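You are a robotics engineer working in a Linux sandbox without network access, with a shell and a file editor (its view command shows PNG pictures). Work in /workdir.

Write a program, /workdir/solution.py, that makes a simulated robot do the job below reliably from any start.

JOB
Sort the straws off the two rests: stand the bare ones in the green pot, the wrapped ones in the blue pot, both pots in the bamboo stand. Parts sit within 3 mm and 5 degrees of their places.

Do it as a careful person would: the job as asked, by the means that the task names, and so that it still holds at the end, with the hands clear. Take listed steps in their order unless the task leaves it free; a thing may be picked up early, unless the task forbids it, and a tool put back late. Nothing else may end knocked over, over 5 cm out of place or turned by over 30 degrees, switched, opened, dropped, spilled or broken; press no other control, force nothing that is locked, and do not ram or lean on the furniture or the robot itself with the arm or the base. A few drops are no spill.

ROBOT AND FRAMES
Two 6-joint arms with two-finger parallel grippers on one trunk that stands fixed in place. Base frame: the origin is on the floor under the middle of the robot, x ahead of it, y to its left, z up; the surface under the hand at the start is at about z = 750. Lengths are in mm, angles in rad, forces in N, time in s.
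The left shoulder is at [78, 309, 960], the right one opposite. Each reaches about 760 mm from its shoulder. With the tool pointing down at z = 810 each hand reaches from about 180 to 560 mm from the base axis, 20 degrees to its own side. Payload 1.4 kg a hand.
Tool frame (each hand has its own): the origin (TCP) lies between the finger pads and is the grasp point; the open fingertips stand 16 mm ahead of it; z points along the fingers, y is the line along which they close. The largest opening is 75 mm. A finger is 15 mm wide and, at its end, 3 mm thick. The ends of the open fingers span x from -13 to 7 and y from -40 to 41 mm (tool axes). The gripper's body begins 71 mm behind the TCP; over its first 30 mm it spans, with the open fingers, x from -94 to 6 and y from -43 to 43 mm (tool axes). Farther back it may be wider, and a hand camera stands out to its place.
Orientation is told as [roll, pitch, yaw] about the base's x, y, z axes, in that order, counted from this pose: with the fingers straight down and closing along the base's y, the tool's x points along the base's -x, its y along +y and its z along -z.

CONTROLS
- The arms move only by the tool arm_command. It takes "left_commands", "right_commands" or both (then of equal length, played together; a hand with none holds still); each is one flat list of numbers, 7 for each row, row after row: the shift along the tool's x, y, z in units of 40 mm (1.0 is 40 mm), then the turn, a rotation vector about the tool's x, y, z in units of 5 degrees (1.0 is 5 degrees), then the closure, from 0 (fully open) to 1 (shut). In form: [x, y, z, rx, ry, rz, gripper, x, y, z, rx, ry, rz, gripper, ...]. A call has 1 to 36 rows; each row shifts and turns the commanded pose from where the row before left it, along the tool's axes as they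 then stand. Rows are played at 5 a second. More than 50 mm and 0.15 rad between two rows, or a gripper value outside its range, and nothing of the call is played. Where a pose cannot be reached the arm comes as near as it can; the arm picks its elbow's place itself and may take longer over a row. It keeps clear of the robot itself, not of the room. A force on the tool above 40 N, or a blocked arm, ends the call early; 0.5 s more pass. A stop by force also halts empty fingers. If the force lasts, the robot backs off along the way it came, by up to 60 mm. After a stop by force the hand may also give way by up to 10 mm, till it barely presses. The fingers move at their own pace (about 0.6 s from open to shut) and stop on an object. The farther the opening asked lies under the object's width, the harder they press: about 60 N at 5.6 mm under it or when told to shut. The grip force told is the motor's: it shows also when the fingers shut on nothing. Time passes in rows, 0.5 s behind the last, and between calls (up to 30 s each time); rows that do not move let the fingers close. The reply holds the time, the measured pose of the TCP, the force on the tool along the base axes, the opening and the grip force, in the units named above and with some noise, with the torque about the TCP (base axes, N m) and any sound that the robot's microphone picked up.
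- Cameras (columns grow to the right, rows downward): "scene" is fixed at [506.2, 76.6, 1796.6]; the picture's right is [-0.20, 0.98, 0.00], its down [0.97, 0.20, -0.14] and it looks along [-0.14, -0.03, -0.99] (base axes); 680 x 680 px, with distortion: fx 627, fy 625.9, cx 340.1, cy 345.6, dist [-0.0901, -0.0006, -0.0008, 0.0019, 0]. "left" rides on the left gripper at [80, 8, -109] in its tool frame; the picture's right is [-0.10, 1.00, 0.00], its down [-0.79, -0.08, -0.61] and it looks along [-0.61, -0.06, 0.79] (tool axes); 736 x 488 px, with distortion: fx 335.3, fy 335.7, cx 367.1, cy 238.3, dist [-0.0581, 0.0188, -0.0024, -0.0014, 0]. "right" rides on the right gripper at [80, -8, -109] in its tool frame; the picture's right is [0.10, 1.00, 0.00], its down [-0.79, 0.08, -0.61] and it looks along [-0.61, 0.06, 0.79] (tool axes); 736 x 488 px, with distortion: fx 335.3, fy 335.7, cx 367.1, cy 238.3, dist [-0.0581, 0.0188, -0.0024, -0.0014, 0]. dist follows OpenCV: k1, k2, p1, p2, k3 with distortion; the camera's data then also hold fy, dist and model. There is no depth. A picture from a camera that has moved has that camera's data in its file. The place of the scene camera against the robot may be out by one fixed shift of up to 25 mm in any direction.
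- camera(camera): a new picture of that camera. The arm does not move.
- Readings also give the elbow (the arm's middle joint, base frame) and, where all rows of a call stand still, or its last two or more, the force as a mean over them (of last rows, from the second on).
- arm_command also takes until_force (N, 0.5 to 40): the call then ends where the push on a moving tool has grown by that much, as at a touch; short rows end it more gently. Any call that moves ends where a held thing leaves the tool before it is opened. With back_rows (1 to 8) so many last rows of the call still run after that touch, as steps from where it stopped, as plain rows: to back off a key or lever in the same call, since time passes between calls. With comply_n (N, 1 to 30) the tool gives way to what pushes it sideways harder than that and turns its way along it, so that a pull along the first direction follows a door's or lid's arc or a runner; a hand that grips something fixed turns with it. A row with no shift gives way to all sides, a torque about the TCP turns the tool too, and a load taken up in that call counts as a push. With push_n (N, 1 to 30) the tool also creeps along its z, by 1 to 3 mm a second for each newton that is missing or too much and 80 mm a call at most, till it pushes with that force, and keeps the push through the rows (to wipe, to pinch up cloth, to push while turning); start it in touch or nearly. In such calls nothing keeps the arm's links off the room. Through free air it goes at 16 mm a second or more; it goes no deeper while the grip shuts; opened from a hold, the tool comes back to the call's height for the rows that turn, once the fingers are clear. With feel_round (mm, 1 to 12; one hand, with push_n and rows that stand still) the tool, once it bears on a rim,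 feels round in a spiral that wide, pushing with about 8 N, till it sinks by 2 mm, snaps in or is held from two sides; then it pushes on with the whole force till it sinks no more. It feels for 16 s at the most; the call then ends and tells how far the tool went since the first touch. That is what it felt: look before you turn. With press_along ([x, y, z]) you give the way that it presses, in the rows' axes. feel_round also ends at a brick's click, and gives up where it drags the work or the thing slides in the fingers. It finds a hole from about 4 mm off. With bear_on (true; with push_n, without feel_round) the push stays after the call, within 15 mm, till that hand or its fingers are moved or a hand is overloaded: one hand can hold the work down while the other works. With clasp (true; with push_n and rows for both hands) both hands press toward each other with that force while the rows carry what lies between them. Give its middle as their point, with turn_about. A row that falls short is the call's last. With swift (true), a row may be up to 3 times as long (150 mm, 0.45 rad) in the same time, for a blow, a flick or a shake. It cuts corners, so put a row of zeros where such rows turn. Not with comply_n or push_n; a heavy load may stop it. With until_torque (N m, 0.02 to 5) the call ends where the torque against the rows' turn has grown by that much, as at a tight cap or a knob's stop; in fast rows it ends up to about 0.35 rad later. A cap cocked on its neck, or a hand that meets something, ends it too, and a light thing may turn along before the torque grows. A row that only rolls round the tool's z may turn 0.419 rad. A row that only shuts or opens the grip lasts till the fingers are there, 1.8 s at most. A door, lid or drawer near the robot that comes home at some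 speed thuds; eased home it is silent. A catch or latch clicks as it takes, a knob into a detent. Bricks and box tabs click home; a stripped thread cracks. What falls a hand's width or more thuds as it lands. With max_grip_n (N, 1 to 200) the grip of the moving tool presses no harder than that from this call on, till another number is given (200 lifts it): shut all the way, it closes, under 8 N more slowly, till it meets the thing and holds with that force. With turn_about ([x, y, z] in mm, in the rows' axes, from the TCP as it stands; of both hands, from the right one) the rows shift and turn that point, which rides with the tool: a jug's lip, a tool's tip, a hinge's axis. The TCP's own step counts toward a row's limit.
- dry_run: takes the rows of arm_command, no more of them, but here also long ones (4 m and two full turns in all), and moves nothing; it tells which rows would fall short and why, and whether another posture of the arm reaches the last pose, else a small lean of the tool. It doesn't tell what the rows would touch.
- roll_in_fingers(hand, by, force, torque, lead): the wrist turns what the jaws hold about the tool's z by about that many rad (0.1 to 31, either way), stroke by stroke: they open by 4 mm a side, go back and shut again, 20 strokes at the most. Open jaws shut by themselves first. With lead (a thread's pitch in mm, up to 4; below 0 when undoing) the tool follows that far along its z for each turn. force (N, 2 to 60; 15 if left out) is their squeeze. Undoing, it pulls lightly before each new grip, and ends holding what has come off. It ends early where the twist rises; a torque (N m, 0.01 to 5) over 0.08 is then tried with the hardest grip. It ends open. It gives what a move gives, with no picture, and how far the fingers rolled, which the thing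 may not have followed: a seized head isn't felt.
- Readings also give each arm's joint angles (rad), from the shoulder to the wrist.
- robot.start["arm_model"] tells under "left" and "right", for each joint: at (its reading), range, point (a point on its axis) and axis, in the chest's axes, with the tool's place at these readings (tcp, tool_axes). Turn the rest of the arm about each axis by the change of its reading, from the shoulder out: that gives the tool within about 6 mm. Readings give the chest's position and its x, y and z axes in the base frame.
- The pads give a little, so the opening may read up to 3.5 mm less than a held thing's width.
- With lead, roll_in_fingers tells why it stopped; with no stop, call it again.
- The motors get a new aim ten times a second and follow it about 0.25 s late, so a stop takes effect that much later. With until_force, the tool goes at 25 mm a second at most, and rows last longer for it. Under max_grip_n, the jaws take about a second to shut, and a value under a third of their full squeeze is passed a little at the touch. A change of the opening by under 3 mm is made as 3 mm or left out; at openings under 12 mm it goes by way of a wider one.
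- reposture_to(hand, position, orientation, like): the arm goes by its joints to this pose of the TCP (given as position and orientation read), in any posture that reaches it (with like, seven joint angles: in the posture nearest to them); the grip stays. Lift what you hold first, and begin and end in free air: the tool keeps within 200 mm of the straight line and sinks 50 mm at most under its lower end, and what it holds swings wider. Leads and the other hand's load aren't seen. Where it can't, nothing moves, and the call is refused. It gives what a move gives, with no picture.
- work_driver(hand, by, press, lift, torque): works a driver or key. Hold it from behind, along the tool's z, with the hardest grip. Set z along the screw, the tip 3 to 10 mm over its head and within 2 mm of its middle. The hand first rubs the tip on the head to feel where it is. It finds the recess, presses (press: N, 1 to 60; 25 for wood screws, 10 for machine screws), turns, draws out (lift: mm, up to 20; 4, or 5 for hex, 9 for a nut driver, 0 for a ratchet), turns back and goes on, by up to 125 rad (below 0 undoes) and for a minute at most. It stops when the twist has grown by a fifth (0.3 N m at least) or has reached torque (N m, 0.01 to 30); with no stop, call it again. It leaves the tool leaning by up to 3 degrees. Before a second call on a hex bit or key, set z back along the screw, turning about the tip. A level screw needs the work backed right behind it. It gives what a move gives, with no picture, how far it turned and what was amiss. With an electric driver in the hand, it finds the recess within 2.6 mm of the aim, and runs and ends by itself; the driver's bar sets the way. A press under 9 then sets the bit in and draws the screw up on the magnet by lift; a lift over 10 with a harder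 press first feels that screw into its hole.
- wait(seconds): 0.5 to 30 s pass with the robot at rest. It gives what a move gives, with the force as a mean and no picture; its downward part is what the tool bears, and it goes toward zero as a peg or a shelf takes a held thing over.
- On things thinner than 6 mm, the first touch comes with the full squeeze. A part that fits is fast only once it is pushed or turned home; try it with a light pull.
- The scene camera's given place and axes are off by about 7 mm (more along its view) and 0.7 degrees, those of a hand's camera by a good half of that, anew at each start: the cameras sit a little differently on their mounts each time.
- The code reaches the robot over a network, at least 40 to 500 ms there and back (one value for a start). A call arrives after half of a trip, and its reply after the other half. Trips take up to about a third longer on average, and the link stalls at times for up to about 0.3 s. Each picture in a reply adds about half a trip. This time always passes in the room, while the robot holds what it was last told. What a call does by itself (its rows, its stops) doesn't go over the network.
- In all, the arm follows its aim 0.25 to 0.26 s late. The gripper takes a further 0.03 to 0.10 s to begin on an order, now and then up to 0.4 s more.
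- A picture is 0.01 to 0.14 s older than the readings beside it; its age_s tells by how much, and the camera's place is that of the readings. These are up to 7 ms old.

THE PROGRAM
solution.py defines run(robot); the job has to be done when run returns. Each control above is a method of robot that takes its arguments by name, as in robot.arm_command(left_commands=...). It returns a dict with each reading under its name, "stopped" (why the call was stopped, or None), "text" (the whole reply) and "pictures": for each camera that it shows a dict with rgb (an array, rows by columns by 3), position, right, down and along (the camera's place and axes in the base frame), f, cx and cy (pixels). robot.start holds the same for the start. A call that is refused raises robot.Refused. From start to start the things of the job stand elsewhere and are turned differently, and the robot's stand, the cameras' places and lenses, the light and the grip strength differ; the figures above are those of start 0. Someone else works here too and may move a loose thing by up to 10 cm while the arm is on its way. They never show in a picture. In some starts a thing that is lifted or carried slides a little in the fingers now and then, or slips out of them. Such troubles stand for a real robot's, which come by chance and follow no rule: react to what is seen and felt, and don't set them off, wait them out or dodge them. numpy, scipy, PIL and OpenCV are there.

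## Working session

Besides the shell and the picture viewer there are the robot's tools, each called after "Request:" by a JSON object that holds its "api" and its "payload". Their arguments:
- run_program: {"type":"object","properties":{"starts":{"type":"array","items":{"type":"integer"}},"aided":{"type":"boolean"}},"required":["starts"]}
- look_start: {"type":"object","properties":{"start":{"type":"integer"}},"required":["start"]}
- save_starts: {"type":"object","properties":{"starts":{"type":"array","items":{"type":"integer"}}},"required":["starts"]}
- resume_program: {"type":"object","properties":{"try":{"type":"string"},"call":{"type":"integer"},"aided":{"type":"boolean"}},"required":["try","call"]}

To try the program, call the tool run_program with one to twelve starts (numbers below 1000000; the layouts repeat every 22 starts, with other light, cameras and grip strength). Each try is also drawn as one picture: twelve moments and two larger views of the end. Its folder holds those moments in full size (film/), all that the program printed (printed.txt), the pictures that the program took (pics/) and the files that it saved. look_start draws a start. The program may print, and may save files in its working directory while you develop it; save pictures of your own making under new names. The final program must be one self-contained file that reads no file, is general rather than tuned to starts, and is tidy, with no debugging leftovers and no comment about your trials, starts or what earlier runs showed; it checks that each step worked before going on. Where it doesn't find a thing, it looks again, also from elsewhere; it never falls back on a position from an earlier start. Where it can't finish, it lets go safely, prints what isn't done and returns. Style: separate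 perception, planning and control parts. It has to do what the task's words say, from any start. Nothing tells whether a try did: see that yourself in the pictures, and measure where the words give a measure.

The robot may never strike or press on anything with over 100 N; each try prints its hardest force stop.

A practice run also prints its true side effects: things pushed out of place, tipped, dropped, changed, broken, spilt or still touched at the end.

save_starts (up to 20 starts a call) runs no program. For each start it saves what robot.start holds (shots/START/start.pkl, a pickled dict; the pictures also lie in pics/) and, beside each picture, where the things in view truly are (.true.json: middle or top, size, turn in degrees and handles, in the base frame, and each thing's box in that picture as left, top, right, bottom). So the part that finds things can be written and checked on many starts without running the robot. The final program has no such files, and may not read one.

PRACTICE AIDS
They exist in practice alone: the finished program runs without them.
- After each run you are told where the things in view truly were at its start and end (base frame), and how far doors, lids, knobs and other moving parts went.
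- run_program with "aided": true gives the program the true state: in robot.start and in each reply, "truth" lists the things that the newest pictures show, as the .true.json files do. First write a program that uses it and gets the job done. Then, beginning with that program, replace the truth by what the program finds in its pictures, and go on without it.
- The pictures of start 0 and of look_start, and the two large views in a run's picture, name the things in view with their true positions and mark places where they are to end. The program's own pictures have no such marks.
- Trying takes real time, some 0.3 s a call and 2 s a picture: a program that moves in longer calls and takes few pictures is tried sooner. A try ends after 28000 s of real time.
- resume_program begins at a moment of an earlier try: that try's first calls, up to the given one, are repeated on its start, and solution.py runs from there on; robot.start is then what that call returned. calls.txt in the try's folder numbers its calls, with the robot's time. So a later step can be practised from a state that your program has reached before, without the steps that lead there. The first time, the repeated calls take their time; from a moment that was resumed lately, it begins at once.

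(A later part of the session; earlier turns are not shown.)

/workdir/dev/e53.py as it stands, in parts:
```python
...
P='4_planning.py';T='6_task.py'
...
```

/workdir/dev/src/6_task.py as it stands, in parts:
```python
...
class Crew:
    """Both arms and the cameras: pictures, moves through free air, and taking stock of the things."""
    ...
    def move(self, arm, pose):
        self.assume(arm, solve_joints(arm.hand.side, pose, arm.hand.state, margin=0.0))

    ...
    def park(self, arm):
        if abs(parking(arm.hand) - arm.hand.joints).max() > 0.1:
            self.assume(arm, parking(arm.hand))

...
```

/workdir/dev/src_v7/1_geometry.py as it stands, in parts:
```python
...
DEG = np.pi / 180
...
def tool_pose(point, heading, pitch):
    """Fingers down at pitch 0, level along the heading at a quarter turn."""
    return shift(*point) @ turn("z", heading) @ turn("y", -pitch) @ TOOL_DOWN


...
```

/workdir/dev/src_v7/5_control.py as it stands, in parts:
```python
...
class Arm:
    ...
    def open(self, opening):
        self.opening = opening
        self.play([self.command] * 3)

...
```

View /workdir/runs/023_start210/film.png

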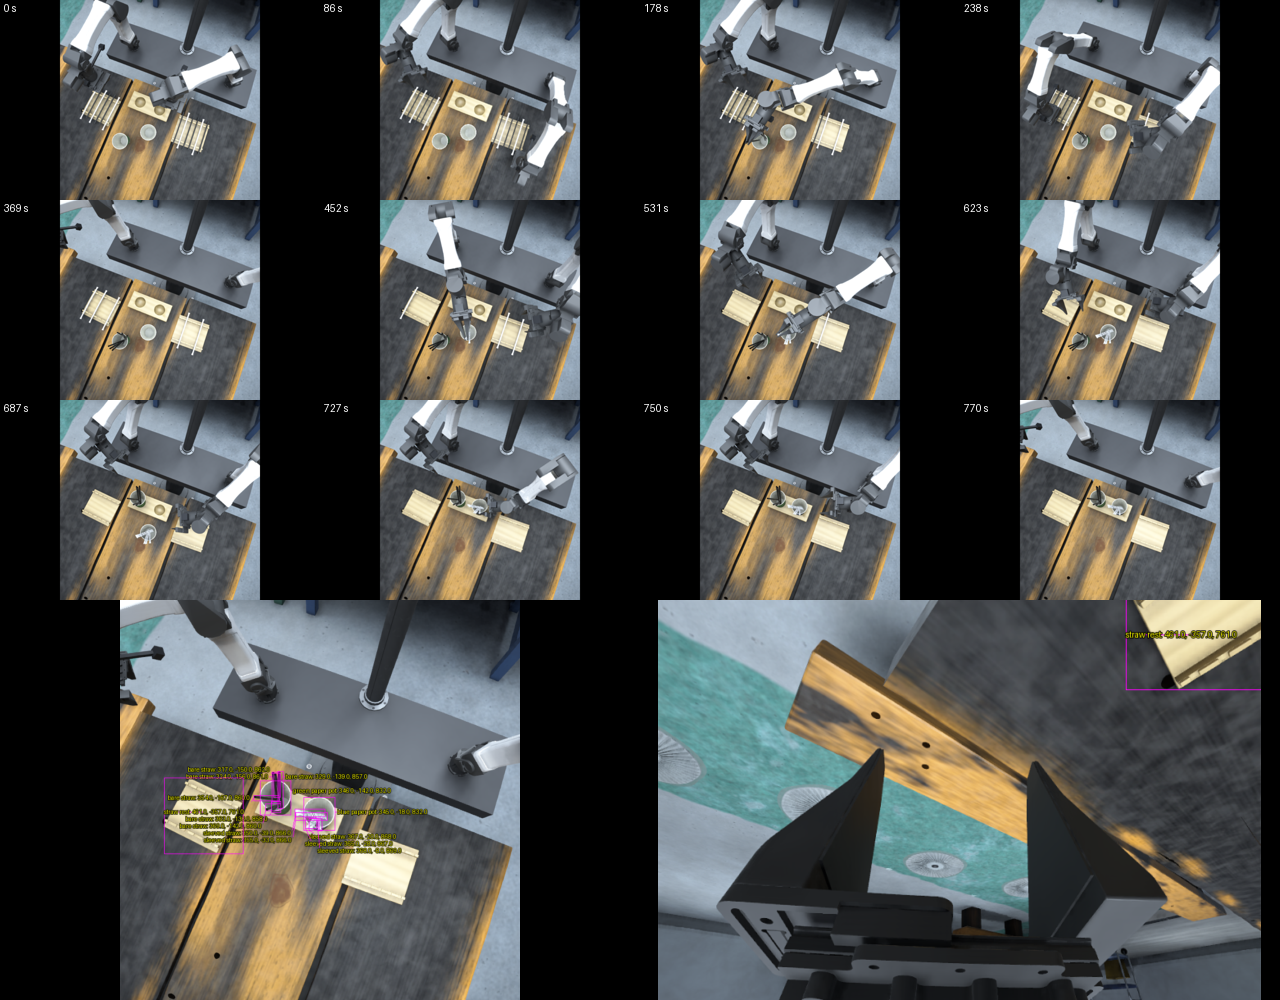

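View /workdir/runs/023_start212/film.png

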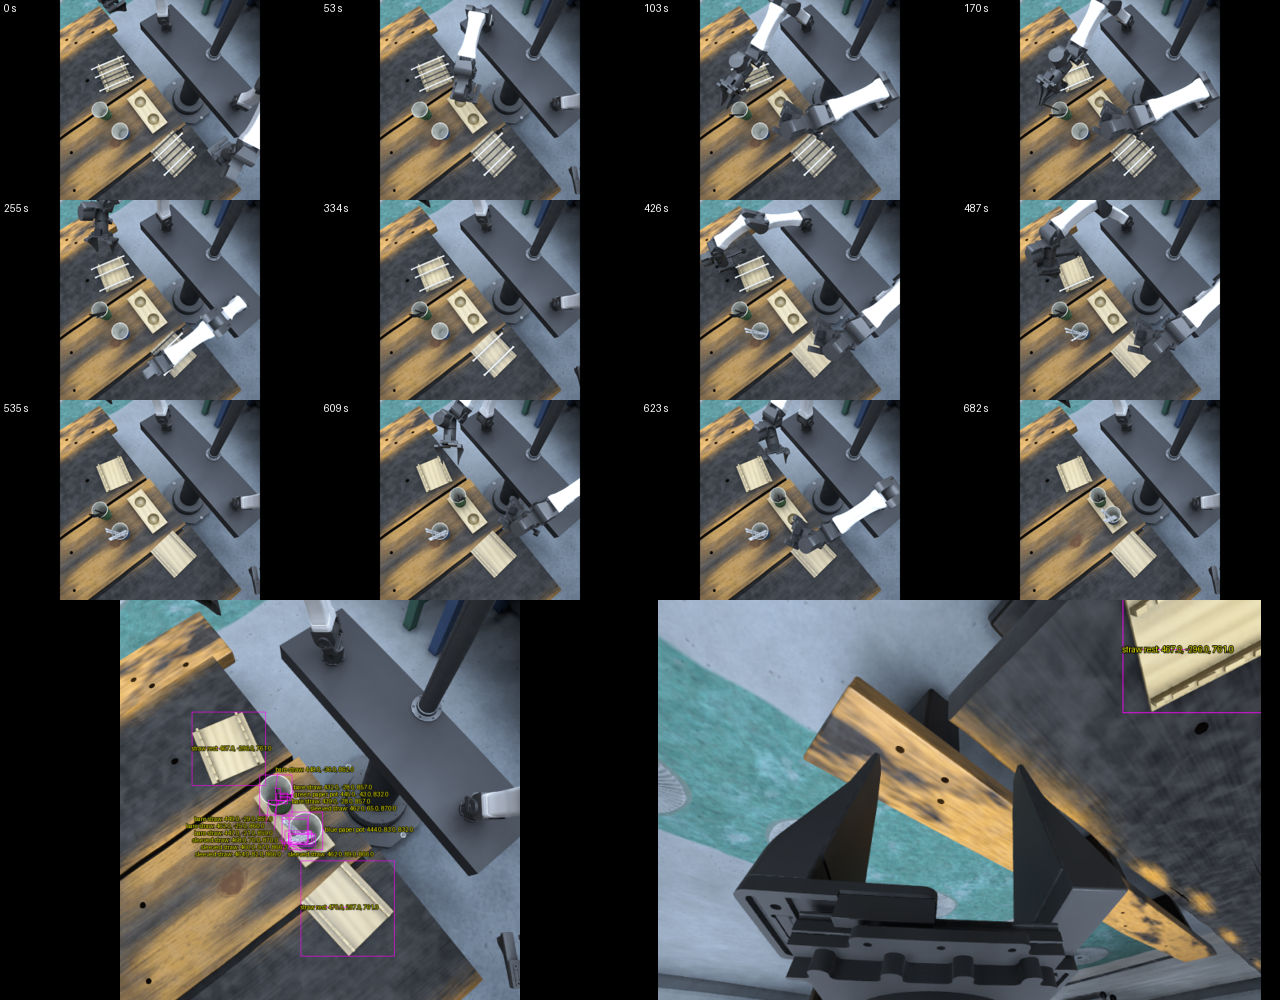

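```bash
cd /workdir/runs; ls 023_start210/pics | tail -12; ls 023_start212/pics | tail -12; cat 023_start210/printed.txt; cd ../dev; python audit.py 023 8 | tail -60
```

```text
410_right.json
410_right.png
412_scene.json
412_scene.png
414_scene.json
414_scene.png
416_scene.json
416_scene.png
418_scene.json
418_scene.png
423_scene.json
423_scene.png
386_right.json
386_right.png
390_left.json
390_left.png
391_right.json
391_right.png
395_left.json
395_left.png
396_right.json
396_right.png
400_scene.json
400_scene.png
Done.
023_start205 348r:6 fing-green pot; 393l:-7 fing-blue pot
023_start206 302r:4 fing-green pot; 343l:5 fing-blue pot
023_start207 296r:1 fing-green pot
023_start208 81l:1 fing-blue pot; 513l:3 fing-blue pot
023_start209 
023_start210 306r:2 fing-green pot; 353l:-0 fing-blue pot
023_start211 375r:-1 fing-green pot
023_start212 292r:5 fing-green pot
023_start213 
023_start214 346r:8 fing-green pot
023_start215 408l:3 fing-blue pot
023_start216 374r:-4 fing-green pot; 418l:3 fing-blue pot
```

```bash
cd /workdir/dev; cat harness.py; cat build.py; tail -5 ../runs/023_start210/calls.txt; tail -5 ../runs/023_start212/calls.txt; wc -l src/*
```

```text
import pickle,sys,traceback,time,copy
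np.set_printoptions(precision=1,suppress=True,linewidth=170)
LOG=open('dev.txt','w')
def log(*a): print(*a,file=LOG,flush=True)
LIMIT=900
class Tap:
    def __init__(s,robot):
        s.r=robot;s.start=robot.start;s.Refused=robot.Refused;s.log=[];s.truth=None;s.job=None;s.rec('start',{},robot.start)
    def rec(s,name,args,r):
        d={k:v for k,v in r.items() if k!='pictures'};d['pictures']={}
        for c,p in r.get('pictures',{}).items():
            p=dict(p);p['png']=cv2.imencode('.png',p.pop('rgb'))[1];d['pictures'][c]=p
        d['call']=name;d['args']=args;s.log.append(d)
        if s.job and r.get('pictures'): d['world']=dump(s.job.world)
        if 'truth' in r and r['pictures']: s.truth=r['truth']+(s.log[-2].get('truth',[]) if len(s.log)>1 and s.log[-2]['pictures'] else [])
        extra=[l for l in r['text'].split('\n') if not l.startswith(('left_','right_','clock','chest','truth','left joints','right joints','hardest press','stops so far')) and l.strip()]
        if name=='arm_command' and (extra or r['stopped']): log('   #',len(s.log)-1,r['stopped'],extra)
    def __getattr__(s,name):
        def f(**a):
            if len(s.log)>LIMIT: raise RuntimeError('call limit')
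            r=getattr(s.r,name)(**a);s.rec(name,a,r);return r
        return f
def dump(w):
    B=list(w.bodies)
    return dict(cov=w.covariance.copy(),bodies=[(type(b).__name__,{k:(B.index(v) if k=='parent' and v in B else [x.wrapped for x in v] if k=='straws' else copy.copy(v)) for k,v in vars(b).items() if k!='parts'}) for b in B])
def wrap(cls,name,before=None,after=None):
    f=getattr(cls,name)
    def g(s,*a,**k):
        if before: before(s,*a,**k)
        r=f(s,*a,**k)
        if after: after(s,r,*a,**k)
        return r
    setattr(cls,name,g)
_run=run
def run(robot):
    tap=Tap(robot);N=lambda:len(tap.log)-1
    def near(b,T=None):
        T=T or tap.truth
        if not T: return ''
        c=apply(b.pose,[0,0,74.2]) if isinstance(b,Pot) else b.place
        k='paper pot' if isinstance(b,Pot) else 'sleeved' if b.wrapped else 'bare'
        t=min([x for x in T if k in x['name']],key=lambda x:np.linalg.norm(x['centre']-c),default=None)
        return '' if t is None else 'true-est %s tilt %d/%.1f'%(t['centre']-c,min(t['tilt'],180-t['tilt']),np.arccos(min(1,abs(b.axis[2])))/DEG)
    def looked(s,sh,needed):
        held=[t for t in s.world.things() if isinstance(t.parent,Hand)]
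        show=[t for t in sh if t in needed or t in held or sh[t]<FOUND]
        log(' ',N(),*tap.log[-1]['pictures'],' '.join('%s%s=%.2f'%('*'*(t in held),t.name.replace(' ','_'),sh[t]) for t in show),*[('lean %.1f '%(footward(t.state)[1]/DEG) if isinstance(t,Straw) and t in held else '')+near(t) for t in held+[t for t in needed if isinstance(t,(Pot,Straw))]])
    wrap(Job,'__init__',after=lambda s,r,*a:setattr(tap,'job',s))
    wrap(Crew,'verify',before=looked)
    wrap(World,'probe',after=lambda s,r,v,b:log('   probe',N(),v.camera.name,*['%s=%.2f'%(t.name[0],x) for t,x in r.items()]))
    wrap(Job,'sort',before=lambda s,m,p:log('SORT',N(),m.hand.name,m.straw.name,'drop',m.drop,'relay'*bool(m.berth),'t=%.0f'%time.process_time()))
    wrap(Arm,'shut',after=lambda s,r,*a:log('  shut',N(),s.hand.opening,tap.log[-1][s.name+'_finger_force']))
    wrap(Job,'move_pot',before=lambda s,m:log('POT',N(),m.pot.name,m.hand.name,m.place),after=lambda s,r,m:log('  placed',apply(m.pot.pose,[0,0,74.2])-[0,0,74.2]-min([m.place] if m.place[2]<754 else s.world.all(Stand)[0].holes(),key=lambda h:np.linalg.norm(h-m.place))))
    wrap(Crew,'take_stock',before=lambda s:log('STOCK',N()),after=lambda s,r:log('  stock',len(s.world.all(Straw)),s.lost))
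    wrap(Crew,'confirm',after=lambda s,r,st:log('  stray',N(),st.name,st.place,r,near(st)))
    wrap(Crew,'find',after=lambda s,r,t,v:log('  found',t.name,t.place))
    wrap(Job,'free_hands',before=lambda s:log('RECOVER',N()))
    _T=Trouble.__init__
    Trouble.__init__=lambda s,m:(_T(s,m),log('TROUBLE',N(),m))[0]
    sc=Baseline.strays
    def sc2(*a):
        for x,t in sc(*a): log('  cand',a[3],'%.1f'%x,t.place[:2].round());yield x,t
    Baseline.strays=sc2
    if 'inject' in globals(): inject(tap)
    try: _run(tap)
    except Exception: log(traceback.format_exc());print(traceback.format_exc()[-600:])
    finally:
        log('cpu %.0f calls %d'%(time.process_time(),N()));pickle.dump(tap.log,open('log.pkl','wb'))
import glob,sys
s=''.join(open(f).read() for f in sorted(glob.glob('/workdir/dev/src/*.py')))
s=s.rstrip('\n')+'\n'
for x in sys.argv[1:]: s+='\n\n'+open('/workdir/dev/'+x).read()
open('/workdir/solution.py','w').write(s)
385 752.9 s arm_command
386 761.8 s arm_command
387 762.9 s arm_command
388 769.4 s arm_command
389 769.6 s camera
358 664.0 s camera
359 666.1 s arm_command
360 674.8 s arm_command
361 681.5 s arm_command
362 681.5 s camera
   188 src/1_geometry.py
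   287 src/2_models.py
   617 src/3_perception.py
   566 src/4_planning.py
   108 src/5_control.py
   600 src/6_task.py
  2366 total
```

```bash
cd /workdir/dev; cat src/5_control.py
```

```text
# ============================================================================
# Control: moving the arms and working the grippers
# ============================================================================


class Trouble(Exception):
    """A step did not work out."""


class Arm:
    """Turns true poses into rows of arm_command, and closes the loop on the readings."""

    def __init__(self, robot, world, name):
        self.robot, self.world, self.name = robot, world, name
        self.hand, self.camera = world.hands[name], world.cameras[name]
        self.command = read_pose(robot.start, name)
        self.opening = FULL_OPENING  # as commanded

    def play(self, poses, **options):
        """Send commanded poses, one to a row; raise Trouble if the robot stops early."""
        for first in range(0, len(poses), 36):
            rows = []
            for pose in poses[first:first + 36]:
                twist = to_twist(inverse(self.command) @ pose)
                rows += [*(twist[3:] / 40), *(twist[:3] / (5 * DEG)), 1 - self.opening / FULL_OPENING]
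                self.command = pose
            try:
                reply = self.robot.arm_command(**{self.name + "_commands": [float(x) for x in rows]}, **options)
                fault = reply["stopped"] or "leant on" in reply["text"] and "it touched something"
            except self.robot.Refused as refusal:
                reply, fault = self.robot.wait(seconds=0.5), refusal
            self.world.note(reply)
            measured = read_pose(reply, self.name)
            lag = to_twist(inverse(measured) @ self.command)
            if fault or np.linalg.norm(lag[3:]) > 10 or np.linalg.norm(lag[:3]) > 3 * DEG:
                self.command = measured
            if fault:
                raise Trouble(f"the {self.name} arm stopped: {fault}")

    def _commanded(self, joints):
        return arm_frames(self.hand.side, joints)[3]

    @staticmethod
    def _shares(first, second, pace):
        """Shares of a stretch, easing in and out, with about the pace in mm to a row."""
        twist = to_twist(inverse(first) @ second)
        count = int(np.ceil(max(np.linalg.norm(twist[3:]), 330 * np.linalg.norm(twist[:3])) / pace)) + 1
        even = np.arange(1, count + 1) / count
        return (even + even * even * (3 - 2 * even)) / 2

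    def travel(self, postures, pace=28.0):
        """Go through the postures, straight in joint space."""
        poses, start = [], ideal_joints(self.hand.side, self.command)
        start = self.hand.joints if start is None else start
        for goal in postures:
            shares = self._shares(self._commanded(start), self._commanded(goal), pace)
            while True:
                stretch = [self._commanded(start + share * (goal - start)) for share in shares]
                steps = np.array([to_twist(inverse(a) @ b) for a, b in zip([self._commanded(start)] + stretch, stretch)])
                if np.linalg.norm(steps[:, 3:], axis=1).max() < 44 and np.linalg.norm(steps[:, :3], axis=1).max() < 0.135:
                    break
                shares = np.interp(np.linspace(0, len(shares), len(shares) + 4)[1:], np.arange(len(shares) + 1), np.r_[0, shares])
            poses += stretch + stretch[-1:]
            start = goal
        self.play(poses)

    def glide(self, *goals, pace=16.0, **options):
        """Move the tool in straight lines through true poses, keeping the present lead of the command."""
        lead = inverse(self._commanded(self.hand.joints)) @ self.command
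        poses, start = [], self.command
        for goal in goals:
            joints = solve_joints(self.hand.side, goal, self.hand.state, margin=0.0)
            if joints is None:
                raise Trouble(f"the {self.name} arm cannot reach its goal")
            end = self._commanded(joints) @ lead
            poses += [between(start, end, share) for share in self._shares(start, end, pace)] + [end]
            start = end
        self.play(poses, **options)

    def miss(self, goal):
        """How far the tool truly is from a pose: shift along the tool's axes and turn."""
        twist = to_twist(inverse(self.hand.pose) @ goal)
        return twist[3:], np.linalg.norm(twist[:3])

    def settle(self, goal, tolerance):
        """Correct the tool's pose until it is within the tolerance; never push on against something."""
        for attempt in range(4):
            offset, angle = self.miss(goal)
            if (abs(offset) < tolerance).all() and angle < 1.5 * DEG:
                break
            if attempt > 1 and np.linalg.norm(offset) > 8:
                raise Trouble(f"the {self.name} arm is held back")
            self.glide(goal)

    def open(self, opening):
        self.opening = opening
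        self.play([self.command] * 3)

    def shut(self, opening, force):
        self.opening = opening
        self.play([self.command] * 5, max_grip_n=force)

    def holds(self, thing):
        """Whether the fingers press on something of that thing's width."""
        low, high = (4.5, 10.0) if isinstance(thing, Straw) else (50.0, 73.0)
        return self.hand.grip > 1 and self.opening < self.hand.opening and low < self.hand.opening < high
```

```bash
cd /workdir/dev; sed -n 1,300p src/6_task.py
```

```text
# ============================================================================
# Looking about: both arms and the cameras at work together
# ============================================================================


class Crew:
    """Both arms and the cameras: pictures, moves through free air, and taking stock of the things."""

    def __init__(self, robot):
        self.robot, self.world = robot, World(robot.start)
        self.arms = {hand: Arm(robot, self.world, name) for name, hand in self.world.hands.items()}
        self.start_view = View(robot.start["pictures"]["scene"], self.world.cameras["scene"])
        self.start_cover = cover(self.world, self.start_view)
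        self.baseline = None
        self.lost = {False: 0, True: 0}  # bare and wrapped straws whose place is not known
        self.shaken = False  # whether there was a trouble since stock was last taken

    def view(self, name):
        return View(self.robot.camera(camera=name)["pictures"][name], self.world.cameras[name])

    def look(self, name, *needed):
        """Fit the estimate to a new picture, and check that all things are in their places."""
        view = self.view(name)
        self.verify(self.world.observe(view), needed)
        return view

    def verify(self, shares, needed):
        """Seek the things that a view missed with the scene camera. Raise Trouble if one has gone from its place."""
        doubtful = [thing for thing, share in shares.items() if share < FOUND and not isinstance(thing.parent, Hand)
                    and (thing in needed or not isinstance(thing, Straw))]
        second = self.world.observe(self.view("scene")) if doubtful else {}
        for thing in doubtful:
            if second.get(thing, thing not in needed) < FOUND:
                raise Trouble(f"the {thing.name} is not where it was")

    def regard(self, arm, observer, thing, slip, target):
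        """Measure with both hands' cameras how a thing lies in the fingers, and where its target is."""
        self.check_grip(arm, thing)
        shares = fit_held(self.world, self.view(arm.name), self.view(observer.name), thing, slip)
        self.verify(shares, [target])

    def check_pots(self, arm):
        """Raise Trouble if the scene camera or the other hand's should show a standing pot, and neither does."""
        pots, missed = [pot for pot in self.world.all(Pot) if pot.parent is None and pot.colour], set()
        for name in ("scene", self.world.other(arm.hand).name):
            shares = self.world.probe(self.view(name), pots) if pots else {}
            pots = [pot for pot in pots if shares.get(pot, 0) < FOUND]
            missed = (missed | set(shares)) & set(pots)
        for pot in missed:
            raise Trouble(f"the {pot.name} is not where it was")

    def check_grip(self, arm, thing):
        if not arm.holds(thing):
            raise Trouble(f"the {thing.name} slipped out of the {arm.name} hand")

    def room(self, arm, *later):
        """The room of an arm as it is now, and with the other arm in some later poses."""
        other, thing = self.world.other(arm.hand), self.world.held(arm.hand)
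        postures = [other.joints] + [solve_joints(other.side, pose, other.state, margin=0.0) for pose in later]
        return Room(self.world, arm.hand, max(arm.hand.opening, arm.opening),
                    NO_LOAD if thing is None else load_cloud(thing, thing.state),
                    other_postures=[joints for joints in postures if joints is not None])

    def move(self, arm, pose):
        self.assume(arm, solve_joints(arm.hand.side, pose, arm.hand.state, margin=0.0))

    def assume(self, arm, posture):
        """Go to a posture; on the way down among the pots, stop now and then to see that they are still in place."""
        room = self.room(arm)
        route = None if posture is None else room.route(posture)
        if route is None:
            raise Trouble(f"the {arm.name} arm has no free way")
        for count, leg in enumerate(room.legs(route)):
            if count and not self.shaken:
                self.check_pots(arm)
            arm.travel(leg)

    def park(self, arm):
        if abs(parking(arm.hand) - arm.hand.joints).max() > 0.1:
            self.assume(arm, parking(arm.hand))

    def park_both(self):
        """An arm whose way is barred goes second."""
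        for arm in sorted(self.arms.values(), key=lambda arm: self.room(arm).route(parking(arm.hand)) is None):
            self.park(arm)

    def watch(self, worker, target, *poses):
        """Set the other arm where it sees the target and is out of the way of the worker's poses."""
        arm = self.arms[self.world.other(worker.hand)]
        arm.opening = FULL_OPENING
        posture = next(viewpoints(self.room(arm, *poses), arm.camera, target, (45, 35, 55), (440, 500, 570),
                                  (25, 40, 10, 55)), None)
        if posture is None:
            self.park(arm)
        elif abs(posture - arm.hand.joints).max() > 0.1:
            self.assume(arm, posture)
        return arm

    def visit(self, arm, target, pitches, distances, swings=(0, 20, -20, 40, -40)):
        """A view of the target by the arm's camera, or None if there is no place for it."""
        posture = next(viewpoints(self.room(arm), arm.camera, target, pitches, distances, swings), None)
        if posture is None:
            return None
        self.assume(arm, posture)
        return self.view(arm.name)

    def tour(self):
        """Views of the table from both hands, each of which goes back to its parking place."""
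        for arm in self.arms.values():
            for x, y in ((450, 330), (450, 60), (650, 60), (650, 330)):
                view = self.visit(arm, np.array([x, arm.hand.side * y, TABLE]), (10, 25, 40), (360, 420))
                if view is not None:
                    yield view
            self.park(arm)

    def calibrate(self):
        """Measure each hand camera's mount by its fingers, which stay sharp in a mean of pictures from several poses."""
        for arm in self.arms.values():
            pictures, side = [self.view(arm.name).lens], arm.hand.side
            for y, z, heading, pitch in ((330, 1040, 0, 35), (480, 1060, 30, 60)):
                self.move(arm, tool_pose([380, side * y, z], side * heading * DEG, pitch * DEG))
                pictures.append(self.view(arm.name).lens)
            self.park(arm)
            pictures.append(self.view(arm.name).lens)
            mean = dict(pictures[0], rgb=np.mean([picture["rgb"] for picture in pictures], axis=0))
            fingers = self.world.add(Fingers("fingers", np.eye(4), arm.hand), np.zeros(6))
            self.world.observe(View(mean, arm.camera), [fingers])
            self.world.remove(fingers)

    def find(self, thing, scene):
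        """Seek a stand, a rest or a pot near its last place, on the whole table, and then with the hands' cameras."""
        areas = [WORK_AREA]
        if thing in self.world.bodies:
            areas.insert(0, [(value - 130, value + 130) for value in thing.place[:2]])
        if not (any(locate(self.world, scene, thing, area) for area in areas)
                or any(locate(self.world, view, thing) for view in self.tour())):
            raise Trouble(f"the {thing.name} cannot be found")

    def survey(self):
        """Find all things, tell the pots by their colour, and learn the errors of both arms on the way."""
        world, scene = self.world, self.view("scene")
        for kind, name, count in ((Stand, "stand", 1), (Rest, "rest", 2)):
            while len(world.all(kind)) < count:
                self.find(kind(name, None), scene)
        while sum(pot.colour is not None or not pot.tried for pot in world.all(Pot)) < 2:
            self.find(Pot("pot", None), scene)
        self.list_straws(scene, world.all(Rest))
        hidden = cover(world, scene, clutter(world))
        self.baseline = Baseline(scene, hidden)
        self.baseline.extend(self.start_view, hidden | self.start_cover)
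        for arm in self.arms.values():
            self.inspect_rest(arm)
            stand, pots = world.all(Stand)[0], np.mean([pot.place for pot in world.all(Pot)[-2:]], axis=0) + 60 * UP
            for target, pitches, distances in ((stand.place, (10, 20), (330, 380)), (pots, (40,), (400, 450)),
                                               (stand.place, (45,), (380, 420))):
                view = self.visit(arm, target, pitches, distances)
                if view is not None:
                    name_pots(world, view, world.observe(view))
            self.park(arm)
        for pot in world.all(Pot):
            pot.tried = True
        if not {GREEN, BLUE} <= {pot.colour for pot in world.all(Pot)}:
            raise Trouble("the green and the blue pot are not both in sight")

    def inspect_rest(self, arm):
        """Look at the rest on the arm's side from close by."""
        rest = min(self.world.all(Rest), key=lambda rest: stretch(arm.hand, rest.place))
        view = self.visit(arm, rest.place, (5, 15, 25), (330, 380))
        if view is not None and self.world.observe(view).get(rest, 0) >= FOUND:
            self.list_straws(view, [rest])

    def list_straws(self, view, rests):
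        """Enter the straws that a view shows in notches where none is known."""
        world, new = self.world, []
        for rest in rests:
            for notch, content in zip(rest.NOTCHES, notch_contents(world, view, rest)):
                if content in ("bare", "wrapped") and world.in_notch(rest, notch) is None:
                    new.append(world.add(Straw(content == "wrapped", rest.notch_pose(notch), rest), IN_NOTCH))
                    fit_lengthwise(world, view, new[-1], 45)
        shares = world.observe(view) if new else {}
        for straw in new:
            if shares.get(straw, 1) >= FOUND:
                self.enter(straw)
            else:
                world.remove(straw)

    def strike_straws(self, scene):
        """Count as lost the straws that the scene camera does not show in their places."""
        world = self.world
        for rest in world.all(Rest):
            for notch, content in zip(rest.NOTCHES, notch_contents(world, scene, rest)):
                straw = world.in_notch(rest, notch)
                if straw and content and not straw.name.startswith(content):
                    self.lose(straw)
        for thing, share in world.observe(scene).items():
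            if isinstance(thing, Straw) and not isinstance(thing.parent, Hand) and share < FOUND:
                self.lose(thing)

    def lose(self, straw):
        self.world.remove(straw)
        self.lost[straw.wrapped] += 1

    def enter(self, straw):
        self.lost[straw.wrapped] = max(self.lost[straw.wrapped] - 1, 0)

    def take_stock(self):
        """Park the arms, find whatever has moved, and seek the straws that are not in a notch or a pot."""
        world = self.world
        self.park_both()
        scene = self.view("scene")
        standing = [thing for thing in world.all((Stand, Rest, Pot)) if not isinstance(thing.parent, Hand)]
        shares = world.observe(scene, standing)
        for thing in standing:
            if shares.get(thing, 0) < thing.SURE:
                place, covered = thing.place.copy(), cover(world, scene, [thing])
                self.find(thing, scene)
                if self.baseline and not isinstance(thing, Pot) and np.linalg.norm(thing.place - place) > 4:
                    self.baseline.follow(scene, covered, cover(world, scene, [thing]))
        self.strike_straws(scene)
        self.list_straws(scene, world.all(Rest))
        for arm in self.arms.values():
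            if any(self.lost.values()):
                self.inspect_rest(arm)
                self.park(arm)
        if self.baseline:
            for wrapped in (True, False):  # in this order, as a wrapped straw's shadow is like a bare straw
                self.seek_strays(scene, wrapped)
            if not any(self.lost.values()):
                self.baseline.extend(scene, cover(world, scene, clutter(world)))

    def seek_strays(self, scene, wrapped):
        for score, straw in self.baseline.strays(self.world, scene, wrapped, 0.5 if self.lost[wrapped] else 0.0):
            if score < (STRAY_HINT if self.lost[wrapped] else STRAY_PLAIN):
                break
            bed(self.world, scene, straw)
            if self.confirm(straw):
                self.enter(straw)
            else:
                self.world.remove(straw)

    def confirm(self, straw):
        """Look at a stray straw from two sides, to learn how it lies and whether it is one at all."""
        world, arm, shares = self.world, self.arms[nearest_first(self.arms, straw.place)[0]], []
        for way in (1, -1):
            view = self.visit(arm, straw.place, (10, 25, 40), (270, 330, 400), way * np.array([35, 20, 5]))
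            if view is not None:
                world.observe(view)
                fit_lengthwise(world, view, straw, 45)
                bed(world, view, straw)
                shares.append(world.observe(view).get(straw, 0))
        self.park(arm)
        return bool(shares) and np.mean(shares) > FOUND and not runs_along(world, straw)


# ============================================================================
# The task
# ============================================================================

STRAW_WATCH = 125 * UP  # the other hand looks this far above a pot's foot, to see both the pot and the straw
SAME_TROUBLES, ALL_TROUBLES = 3, 25


class Job(Crew):
    """The steps of the job. Each checks its result, and can be begun anew after a trouble."""

    def __init__(self, robot):
        super().__init__(robot)
        self.busy = None  # the hand that last handled a straw
        self.troubles = collections.Counter()

    def pot_for(self, wrapped):
        return next(pot for pot in self.world.all(Pot) if pot.colour == (BLUE if wrapped else GREEN))

    def fill(self, wrapped):
        """Stand all straws of one kind in their pot."""
        world, pot = self.world, self.pot_for(wrapped)
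        for arm in self.arms.values():
            if isinstance(world.held(arm.hand), Straw):
                self.deliver(arm, world.held(arm.hand))
        self.arrange()
        for _ in range(40):
            straws = [straw for straw in world.all(Straw) if straw.wrapped == wrapped]
            if not straws:
                self.take_stock()
                if not any(straw.wrapped == wrapped for straw in world.all(Straw)):
                    return
                continue
            move = choose_straw(world, straws, pot, self.busy)
            if move is not None:
                self.sort(move, pot)
                continue
            pots = sorted(world.all(Pot), key=lambda other: 150 if other is pot else straws[0].distance(other.place[None])[0])
            move = plan_making_way(world, pots, lambda: plan_straw(world, straws[0], pot, list(self.arms), 10))
            if move is None:
                raise Trouble(f"a {straws[0].name} is out of reach")
            self.move_pot(move)

    def arrange(self):
        """Bring pots that have straws to take within easy reach of both arms."""
        world = self.world
```

```bash
cd /workdir/dev; sed -n 300,600p src/6_task.py
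```

```text
        world = self.world
        pots = sorted((self.pot_for(wrapped) for wrapped in (False, True)), key=lambda pot: -pot.place[0])
        for _ in range(4):
            far = [pot for pot in pots if max(stretch(hand, pot.place) for hand in self.arms) > EASY_STRETCH
                   and any(self.pot_for(straw.wrapped) is pot for straw in world.all(Straw))]
            move = far and (plan_staging(world, far) or plan_making_way(
                world, [pot for pot in pots if pot not in far], lambda: plan_staging(world, far), far))
            if not move:
                return
            self.move_pot(move)

    def sort(self, move, pot):
        world, straw, arm = self.world, move.straw, self.arms[move.hand]
        self.busy, arm.opening = arm.hand, STRAW_OPENING
        straw.tries += 1
        self.watch(arm, pot.place + STRAW_WATCH, straw_view(move.grasp), move.goal)
        self.move(arm, straw_view(move.grasp))
        view = self.look(arm.name) if straw.parent is None else self.look(arm.name, straw, straw.parent)
        fit_lengthwise(world, view, straw, 20)
        move = plan_straw(world, straw, pot, [arm.hand], 5)
        if move is None:
            raise Trouble(f"a {straw.name} cannot be grasped")
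        self.take_straw(arm, straw, move.grasp)
        if move.berth is None:
            self.deliver(arm, straw)
        else:
            self.lay(arm, straw, move.berth)

    def take_straw(self, arm, straw, grasp):
        self.move(arm, above(grasp, 30))
        arm.glide(above(grasp, 17), pace=10)
        arm.settle(above(grasp, 17), (3, 1, 3))
        arm.glide(grasp, pace=8)
        arm.settle(grasp, (2.5, 1.5, 1.5))
        arm.shut(5.0, 8)
        if not arm.holds(straw):
            raise Trouble(f"the grasp of a {straw.name} failed")
        if straw.parent is not None:
            self.world.loosen(straw.parent, NUDGE_OF_REST)
        self.world.put(straw, arm.hand.pose @ pinched(inverse(arm.hand.pose) @ straw.pose), IN_FINGERS, arm.hand)
        arm.glide(above(grasp, 12), above(grasp, 60), pace=14)
        self.check_grip(arm, straw)

    def deliver(self, arm, straw):
        """Stand a held straw in its pot; put it down again if that cannot be done."""
        world, pot = self.world, self.pot_for(straw.wrapped)
        for attempt in range(4):
            way = plan_insertion(world, arm.hand, straw, straw.state, pot, 0)
            if way is None:
                self.lay(arm, straw)
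                raise Trouble(f"the {pot.name} is out of reach")
            offset, angle = arm.miss(way.clear)
            if attempt and np.linalg.norm(offset) < 30 and angle < 10 * DEG:
                break
            observer = self.watch(arm, pot.place + STRAW_WATCH, way.clear, way.release)
            self.move(arm, way.clear)
            self.regard(arm, observer, straw, SLIP_OF_STRAW, pot)
        try:
            arm.glide(way.mouth, pace=18)
            self.check_pots(arm)
            arm.glide(way.release, pace=18)
            if arm.holds(straw):
                self.regard(arm, observer, straw, SLIP_OF_STRAW / 2, pot)
                if not enters(straw, pot):
                    raise Trouble(f"a {straw.name} missed the {pot.name}")
        except Trouble:
            arm.glide(way.mouth, way.clear)
            raise
        slipped = not arm.holds(straw)
        arm.open(STRAW_OPENING)
        world.remove(straw)
        pot.straws.append(straw)
        world.loosen(pot, NUDGE_OF_POT)
        arm.glide(way.away)
        if slipped:
            raise Trouble(f"a {straw.name} slipped out over the {pot.name}")

    def lay(self, arm, straw, *berth):
        """Lay a held straw in the berth, or else in the first place that the arm can reach with it.

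        One that lies so badly in the fingers that there is no such place is left to swing level as it touches down.
        """
        for swing in (0, PLAIN_LEAN - footward(straw.state)[1]):
            straw.state = turn("y", swing) @ straw.state
            places = itertools.chain(berth, resting_places(self.world, arm.hand, straw))
            if any(self.lay_at(arm, straw, *place) for place in places):
                return
        raise Trouble(f"there is no place for the {straw.name}")

    def lay_at(self, arm, straw, rest, target):
        """Lay a held straw on a rest or, with none, on the table. Tell whether the arm could reach the target."""
        world, room = self.world, Room(self.world, arm.hand, STRAW_OPENING)
        pose, frame = laying(room, straw.state, target, 2), rest or world.all(Stand)[0]
        if pose is None:
            return False
        local = inverse(frame.pose) @ target
        self.move(arm, above(pose, 30))
        self.check_grip(arm, straw)
        world.loosen(straw, SLIP_OF_STRAW / 3)
        self.look(arm.name, rest)
        pose = laying(room, straw.state, frame.pose @ local, 1)
        if pose is None:
            return False
        arm.settle(above(pose, 12), (2, 1, 3))
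        arm.glide(pose, pace=8)
        self.check_grip(arm, straw)
        arm.open(STRAW_OPENING)
        world.put(straw, frame.pose @ local, IN_NOTCH, rest)
        arm.glide(above(pose, 12), above(pose, 45))
        if rest is None:
            self.lose(straw)
        else:
            world.loosen(rest, NUDGE_OF_REST)
        return True

    def seats(self):
        return dict(zip((self.pot_for(False), self.pot_for(True)), self.world.all(Stand)[0].holes()))

    def seat(self):
        """Stand both pots in the holes; one that sits too near its hole's wall is set a second time."""
        self.unload()
        for _ in range(6):
            places = {pot: hole for pot, hole in self.seats().items() if not sits(pot, hole, 2.3 if pot.sets < 2 else 3)}
            if not places:
                return
            plan = functools.partial(plan_seating, self.world, places)
            move = plan() or plan_making_way(self.world, self.world.all(Pot), plan)
            if move is None:
                raise Trouble("no hand can bring a pot to the stand")
            self.move_pot(move)
            move.pot.sets += move.place is places.get(move.pot)

    def move_pot(self, move):
        arm, pot, origin = self.arms[move.hand], move.pot, move.pot.place.copy()
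        arm.opening = FULL_OPENING
        observer = self.watch(arm, move.place + 50 * UP, move.hold, move.goal, *pot_approach(move.goal))
        self.take_pot(arm, pot, move.hold)
        try:
            self.bring_pot(arm, observer, pot, move.place)
        except Trouble:
            if pot.parent is arm.hand and arm.holds(pot):
                self.bring_pot(arm, observer, pot, origin)
            raise

    def take_pot(self, arm, pot, hold):
        world, relative = self.world, shift(*-pot.place) @ hold
        self.move(arm, pot_approach(hold)[0])
        self.look(arm.name, pot)
        for pose in pot_approach(shift(*pot.place) @ relative)[1:]:
            arm.glide(pose)
            self.look(arm.name, pot)
        hold = shift(*pot.place) @ relative
        arm.settle(backed_off(hold, POT_STANDOFF), (2, 0.8, 2))
        arm.glide(backed_off(hold, 28), pace=8)
        arm.settle(backed_off(hold, 28), (2, 0.8, 2))
        arm.glide(hold, pace=8)
        arm.settle(hold, (2.5, 1.5, 2.5))
        arm.shut(0.0, 4)
        if not arm.holds(pot):
            raise Trouble(f"the grasp of the {pot.name} failed")
        world.put(pot, arm.hand.pose @ pinched(inverse(arm.hand.pose) @ pot.pose), IN_FINGERS, arm.hand)
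        pot.squeeze = arm.hand.opening / (2 * pot.radius(POT_GRIP_HEIGHT))

    def bring_pot(self, arm, observer, pot, place):
        """Carry a held pot low to the place, set it down and draw back."""
        lifted = raised(arm.hand.pose, max(carry_height(pot.place, place) - pot.place[2], 0))
        arm.glide(lifted, pace=8)
        arm.settle(lifted, 3)
        self.check_grip(arm, pot)
        carry = plan_carry(self.world, arm.hand, pot, pot.state, lifted, place, 2)
        if carry is None:
            raise Trouble(f"there is no way for the {pot.name}")
        arm.glide(*carry[1], pace=12)
        self.lower_pot(arm, observer, pot, place, bearing(carry[2][:3, 2]))
        hold = arm.hand.pose
        self.release_pot(arm, pot)
        self.look(observer.name, pot)
        self.move(arm, pot_approach(hold)[0])

    def lower_pot(self, arm, observer, pot, place, heading):
        """Lower a held pot in steps, centring it by sight before each, until it is seen to stand at the place."""
        stand, in_stand = self.world.all(Stand)[0], place[2] > TABLE + 4
        for _ in range(3):
            self.regard(arm, observer, pot, SLIP_OF_POT, stand)
            for height in (27, 9, -1) if in_stand else (9, -1):
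                if in_stand:
                    place = min(stand.holes(), key=lambda hole: np.linalg.norm(hole - place))
                hold = pot_setting(Room(self.world, arm.hand, FULL_OPENING), pot.state, place, heading)
                arm.settle(raised(hold, pot.place[2] - place[2]), (1.2, 0.7, 1.2))
                arm.glide(raised(hold, height), pace=6)
                self.regard(arm, observer, pot, SLIP_OF_POT / 3, stand)
                if in_stand and pot.place[2] > place[2] + height + 8:
                    break
            else:
                if np.linalg.norm(pot.place - place) < (8 if in_stand else 15):
                    return
            arm.glide(raised(arm.hand.pose, carry_height(place) - pot.place[2]), pace=8)
        raise Trouble(f"the {pot.name} does not go down into its place")

    def release_pot(self, arm, pot):
        """Open and draw back. A pot that jams in the open fingers is set back, and stripped off by sinking the hand."""
        hold, held = arm.hand.pose, pot.state
        arm.open(FULL_OPENING)
        self.set_free(pot)
        for _ in range(3):
            way_out = pot_exit(hold)
            arm.glide(*way_out, pace=8)
            view = self.view(arm.name)
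            if not came_along(self.world, view, pot, held):
                return self.verify(self.world.observe(view), [pot])
            room = Room(self.world, arm.hand, FULL_OPENING, ignore=[pot])
            sink = np.clip(room.clearance([hold, way_out[0]]) - 5, 0, 10)
            arm.glide(raised(hold, 30), hold, raised(hold, -sink), pace=8)
            hold, held = raised(hold, -sink), inverse(arm.hand.pose) @ pot.pose
        raise Trouble(f"the {pot.name} sticks in the {arm.name} hand")

    def set_free(self, pot):
        upright = shift(*pot.place[:2], ground_height(self.world, pot.place))
        self.world.put(pot, upright, SET_DOWN, source=self.world.all(Stand)[0])
        pot.squeeze = 1.0

    def unload(self):
        """Put down the straws that the hands still hold."""
        for hand, arm in self.arms.items():
            if isinstance(self.world.held(hand), Straw):
                self.lay(arm, self.world.held(hand))

    def free_hands(self):
        """Note what has left the hands, set a held pot down, and draw the hands out from among the things."""
        world = self.world
        for hand, arm in self.arms.items():
            thing = world.held(hand)
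            if isinstance(thing, Straw) and not arm.holds(thing):
                self.lose(thing)
            elif isinstance(thing, Pot):
                if arm.holds(thing):
                    with contextlib.suppress(Trouble):
                        arm.glide(raised(hand.pose, ground_height(world, thing.place) - thing.place[2]), pace=6)
                self.set_free(thing)
            if world.held(hand) is None and arm.opening < STRAW_OPENING:
                arm.open(FULL_OPENING if hand.opening > STRAW_OPENING or isinstance(thing, Pot) else STRAW_OPENING)
            if hand.place[2] < TABLE + 60:
                arm.glide(raised(hand.pose, 12), above(hand.pose, 50), pace=10)
            elif any(pot.distance(hand.place[None])[0] < 10 for pot in world.all(Pot)):
                arm.glide(*pot_exit(hand.pose), pace=8)

    def persist(self, step, *arguments):
        """Try a step until it works, or until a trouble keeps coming back with no headway. Tell whether it worked."""
        while True:
            try:
                if self.shaken:
                    self.free_hands()
                    self.take_stock()
                    self.shaken = False
                step(*arguments)
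                return True
            except Trouble as trouble:
                print("Trouble:", trouble)
                case = str(trouble), sum(len(pot.straws) for pot in self.world.all(Pot))
                self.troubles[case] += 1
                self.shaken = True
                if self.troubles[case] >= SAME_TROUBLES or sum(self.troubles.values()) >= ALL_TROUBLES:
                    return False

    def stand_down(self):
        """Leave nothing in the hands, and park them."""
        for step in [self.free_hands, self.unload] + [functools.partial(self.park, arm) for arm in self.arms.values()]:
            try:
                step()
            except Trouble as trouble:
                print("Trouble:", trouble)

    def faults(self):
        """What is not done, in words."""
        faults = [f"a {straw.name} is not in its pot" for straw in self.world.all(Straw)]
        faults += [f"{count} {Straw(wrapped, None).name}(s) not found" for wrapped, count in self.lost.items() if count]
        return faults + [f"the {pot.name} is not in the stand" for pot, hole in self.seats().items() if not sits(pot, hole, 3)]

    def work(self):
        """Do the job, and once more whatever the last look shows to be undone. Tell what is still not done."""
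        self.persist(self.calibrate)
        if not self.persist(self.survey):
            return ["the things of the job were not all found"]
        for _ in range(2):
            for wrapped in (False, True, False, True):  # a straw that was hemmed in may be free the second time
                left = any(straw.wrapped == wrapped for straw in self.world.all(Straw))
                if left and not self.persist(self.fill, wrapped):
                    self.stand_down()
            self.persist(self.seat)
            if not self.persist(self.take_stock):
                return self.faults() + ["the result could not be checked"]
            if not self.faults():
                break
        return self.faults()


def run(robot):
    job = Job(robot)
    faults = job.work()
    job.stand_down()
    print("Not done: " + "; ".join(faults) + "." if faults else "Done.")
```

```bash
cd /workdir/dev; cat > peek.py <<'EOF'
def run(robot):
    c=Crew(robot)
    for arm in c.arms.values():
        s=arm.hand.side
        for y,z,h,p in ((330,1060,-40,35),(250,1100,-60,20)):
            try: c.move(arm, tool_pose([380, s*y, z], s*h*DEG, p*DEG))
            except Trouble as t: print(t); continue
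            r=robot.camera(camera=arm.name)
            print(arm.name,[(t['name'][:5],[round(x) for x in t['centre']]) for t in r['truth'] if 'bare' in t['name'] or 'green' in t['name']])
        c.park(arm)
EOF
python build.py peek.py
```

```text
(no output)
```

Request:
{"api": "resume_program", "payload": {"try": "023_start210", "call": 388, "aided": true}}

```text
start 210: the program crashed; ended at 770 s after 0 calls; force stops 0; side effects: none; picture: runs/024_start210/film.png
truly, at the start (base frame, mm): green paper pot middle [587.0, -139.0, 824.0], turned 94.0 degrees; bare straw middle [411.0, 187.0, 771.0], turned -88.0 degrees; bare straw middle [402.0, 280.0, 771.0], turned -88.0 degrees; bare straw middle [457.0, -310.0, 771.0], turned -93.0 degrees; bare straw middle [451.0, -403.0, 771.0], turned -93.0 degrees; bare straw middle [402.0, 125.0, 771.0], turned -88.0 degrees; bare straw middle [465.0, -342.0, 771.0], turned -93.0 degrees; bare straw middle [396.0, 217.0, 771.0], turned -88.0 degrees; blue paper pot middle [491.0, -22.0, 824.0], turned -98.0 degrees; sleeved straw middle [408.0, 249.0, 772.0], turned -88.0 degrees; sleeved straw middle [465.0, -435.0, 772.0], turned -93.0 degrees; sleeved straw middle [404.0, 156.0, 772.0], turned -88.0 degrees; sleeved straw middle [473.0, -280.0, 772.0], turned -93.0 degrees; sleeved straw middle [463.0, -373.0, 772.0], turned -93.0 degrees; bamboo stand middle [345.0, -80.0, 765.0], turned -90.0 degrees; straw rest middle [461.0, -357.0, 761.0], turned -93.0 degrees
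truly, at the end (base frame, mm): green paper pot middle [346.0, -142.0, 832.0], turned 137.0 degrees; bare straw middle [329.0, -139.0, 857.0], turned -45.0 degrees; bare straw middle [354.0, -167.0, 860.0], turned -56.0 degrees; bare straw middle [367.0, -128.0, 861.0], turned -29.0 degrees; bare straw middle [363.0, -136.0, 858.0], turned -33.0 degrees; bare straw middle [324.0, -156.0, 861.0], turned -52.0 degrees; bare straw middle [369.0, -142.0, 860.0], turned -28.0 degrees; bare straw middle [317.0, -150.0, 862.0], turned -53.0 degrees; blue paper pot middle [345.0, -18.0, 832.0], turned -111.0 degrees; sleeved straw middle [350.0, -39.0, 866.0], turned -139.0 degrees; sleeved straw middle [367.0, -20.0, 868.0], turned -67.0 degrees; sleeved straw middle [355.0, -33.0, 866.0], turned -140.0 degrees; sleeved straw middle [365.0, -28.0, 867.0], turned -72.0 degrees; sleeved straw middle [368.0, -8.0, 869.0], turned -69.0 degrees; straw rest middle [461.0, -357.0, 761.0], turned -93.0 degrees
Traceback (most recent call last):
  File "solution.py", line 2370, in run
    c=Crew(robot)
  File "solution.py", line 1776, in __init__
    self.robot, self.world = robot, World(robot.start)
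                                    ~~~~~^^^^^^^^^^^^^
  File "solution.py", line 589, in __init__
    scene = Body("scene", picture_pose(start["pictures"]["scene"]))
                                       ~~~~~~~~~~~~~~~~~^^^^^^^^^
KeyError: 'scene'
```

Request:
{"api": "resume_program", "payload": {"try": "023_start212", "call": 362, "aided": true}}

```text
start 212: the program crashed; ended at 682 s after 0 calls; force stops 0; side effects: none; picture: runs/025_start212/film.png
truly, at the start (base frame, mm): green paper pot middle [643.0, -100.0, 824.0], turned -30.0 degrees; bare straw middle [478.0, 282.0, 771.0], turned -85.0 degrees; bare straw middle [463.0, 374.0, 771.0], turned -85.0 degrees; bare straw middle [470.0, -249.0, 771.0], turned -102.0 degrees; bare straw middle [450.0, -340.0, 771.0], turned -102.0 degrees; bare straw middle [473.0, 219.0, 771.0], turned -85.0 degrees; bare straw middle [473.0, -281.0, 771.0], turned -102.0 degrees; bare straw middle [461.0, 311.0, 771.0], turned -85.0 degrees; blue paper pot middle [621.0, 52.0, 824.0], turned 13.0 degrees; sleeved straw middle [471.0, 343.0, 772.0], turned -85.0 degrees; sleeved straw middle [458.0, -373.0, 772.0], turned -102.0 degrees; sleeved straw middle [473.0, 250.0, 772.0], turned -85.0 degrees; sleeved straw middle [491.0, -221.0, 772.0], turned -102.0 degrees; sleeved straw middle [467.0, -311.0, 772.0], turned -102.0 degrees; straw rest middle [470.0, 297.0, 761.0], turned -85.0 degrees; straw rest middle [467.0, -296.0, 761.0], turned -102.0 degrees
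truly, at the end (base frame, mm): green paper pot middle [445.0, -43.0, 832.0], turned 1.0 degrees; bare straw middle [449.0, -29.0, 859.0], turned -90.0 degrees; bare straw middle [439.0, -28.0, 857.0], turned -75.0 degrees; bare straw middle [462.0, -25.0, 860.0], turned -42.0 degrees; bare straw middle [448.0, -36.0, 862.0], turned -96.0 degrees; bare straw middle [447.0, -21.0, 859.0], turned -93.0 degrees; bare straw middle [432.0, -28.0, 857.0], turned -86.0 degrees; blue paper pot middle [444.0, 83.0, 832.0], turned 17.0 degrees; sleeved straw middle [468.0, 70.0, 870.0], turned -108.0 degrees; sleeved straw middle [460.0, 97.0, 866.0], turned -42.0 degrees; sleeved straw middle [462.0, 65.0, 870.0], turned -102.0 degrees; sleeved straw middle [462.0, 89.0, 866.0], turned -22.0 degrees; sleeved straw middle [464.0, 82.0, 866.0], turned -54.0 degrees; straw rest middle [467.0, -296.0, 761.0], turned -102.0 degrees; straw rest middle [470.0, 297.0, 761.0], turned -84.0 degrees
Traceback (most recent call last):
  File "solution.py", line 2370, in run
    c=Crew(robot)
  File "solution.py", line 1776, in __init__
    self.robot, self.world = robot, World(robot.start)
                                    ~~~~~^^^^^^^^^^^^^
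  File "solution.py", line 592, in __init__
    mount = inverse(read_pose(start, name)) @ picture_pose(start["pictures"][name])
                                                           ~~~~~~~~~~~~~~~~~^^^^^^
KeyError: 'left'
```

```bash
cd /workdir/dev; python - <<'EOF'
s=open('peek.py').read()
s=s.replace("    c=Crew(robot)\n","""    P={}
    for n in ('scene','left','right'):
        r=robot.camera(camera=n);P.update(r['pictures'])
    st=dict(robot.start);st.update(r);st['pictures']=P
    class W:
        start=st;Refused=robot.Refused
        def __getattr__(s,n): return getattr(robot,n)
    c=Crew(W())
""")
open('peek.py','w').write(s)
EOF
grep -n "arm_model" src/*.py; python build.py peek.py
```

```text
(no output)
```

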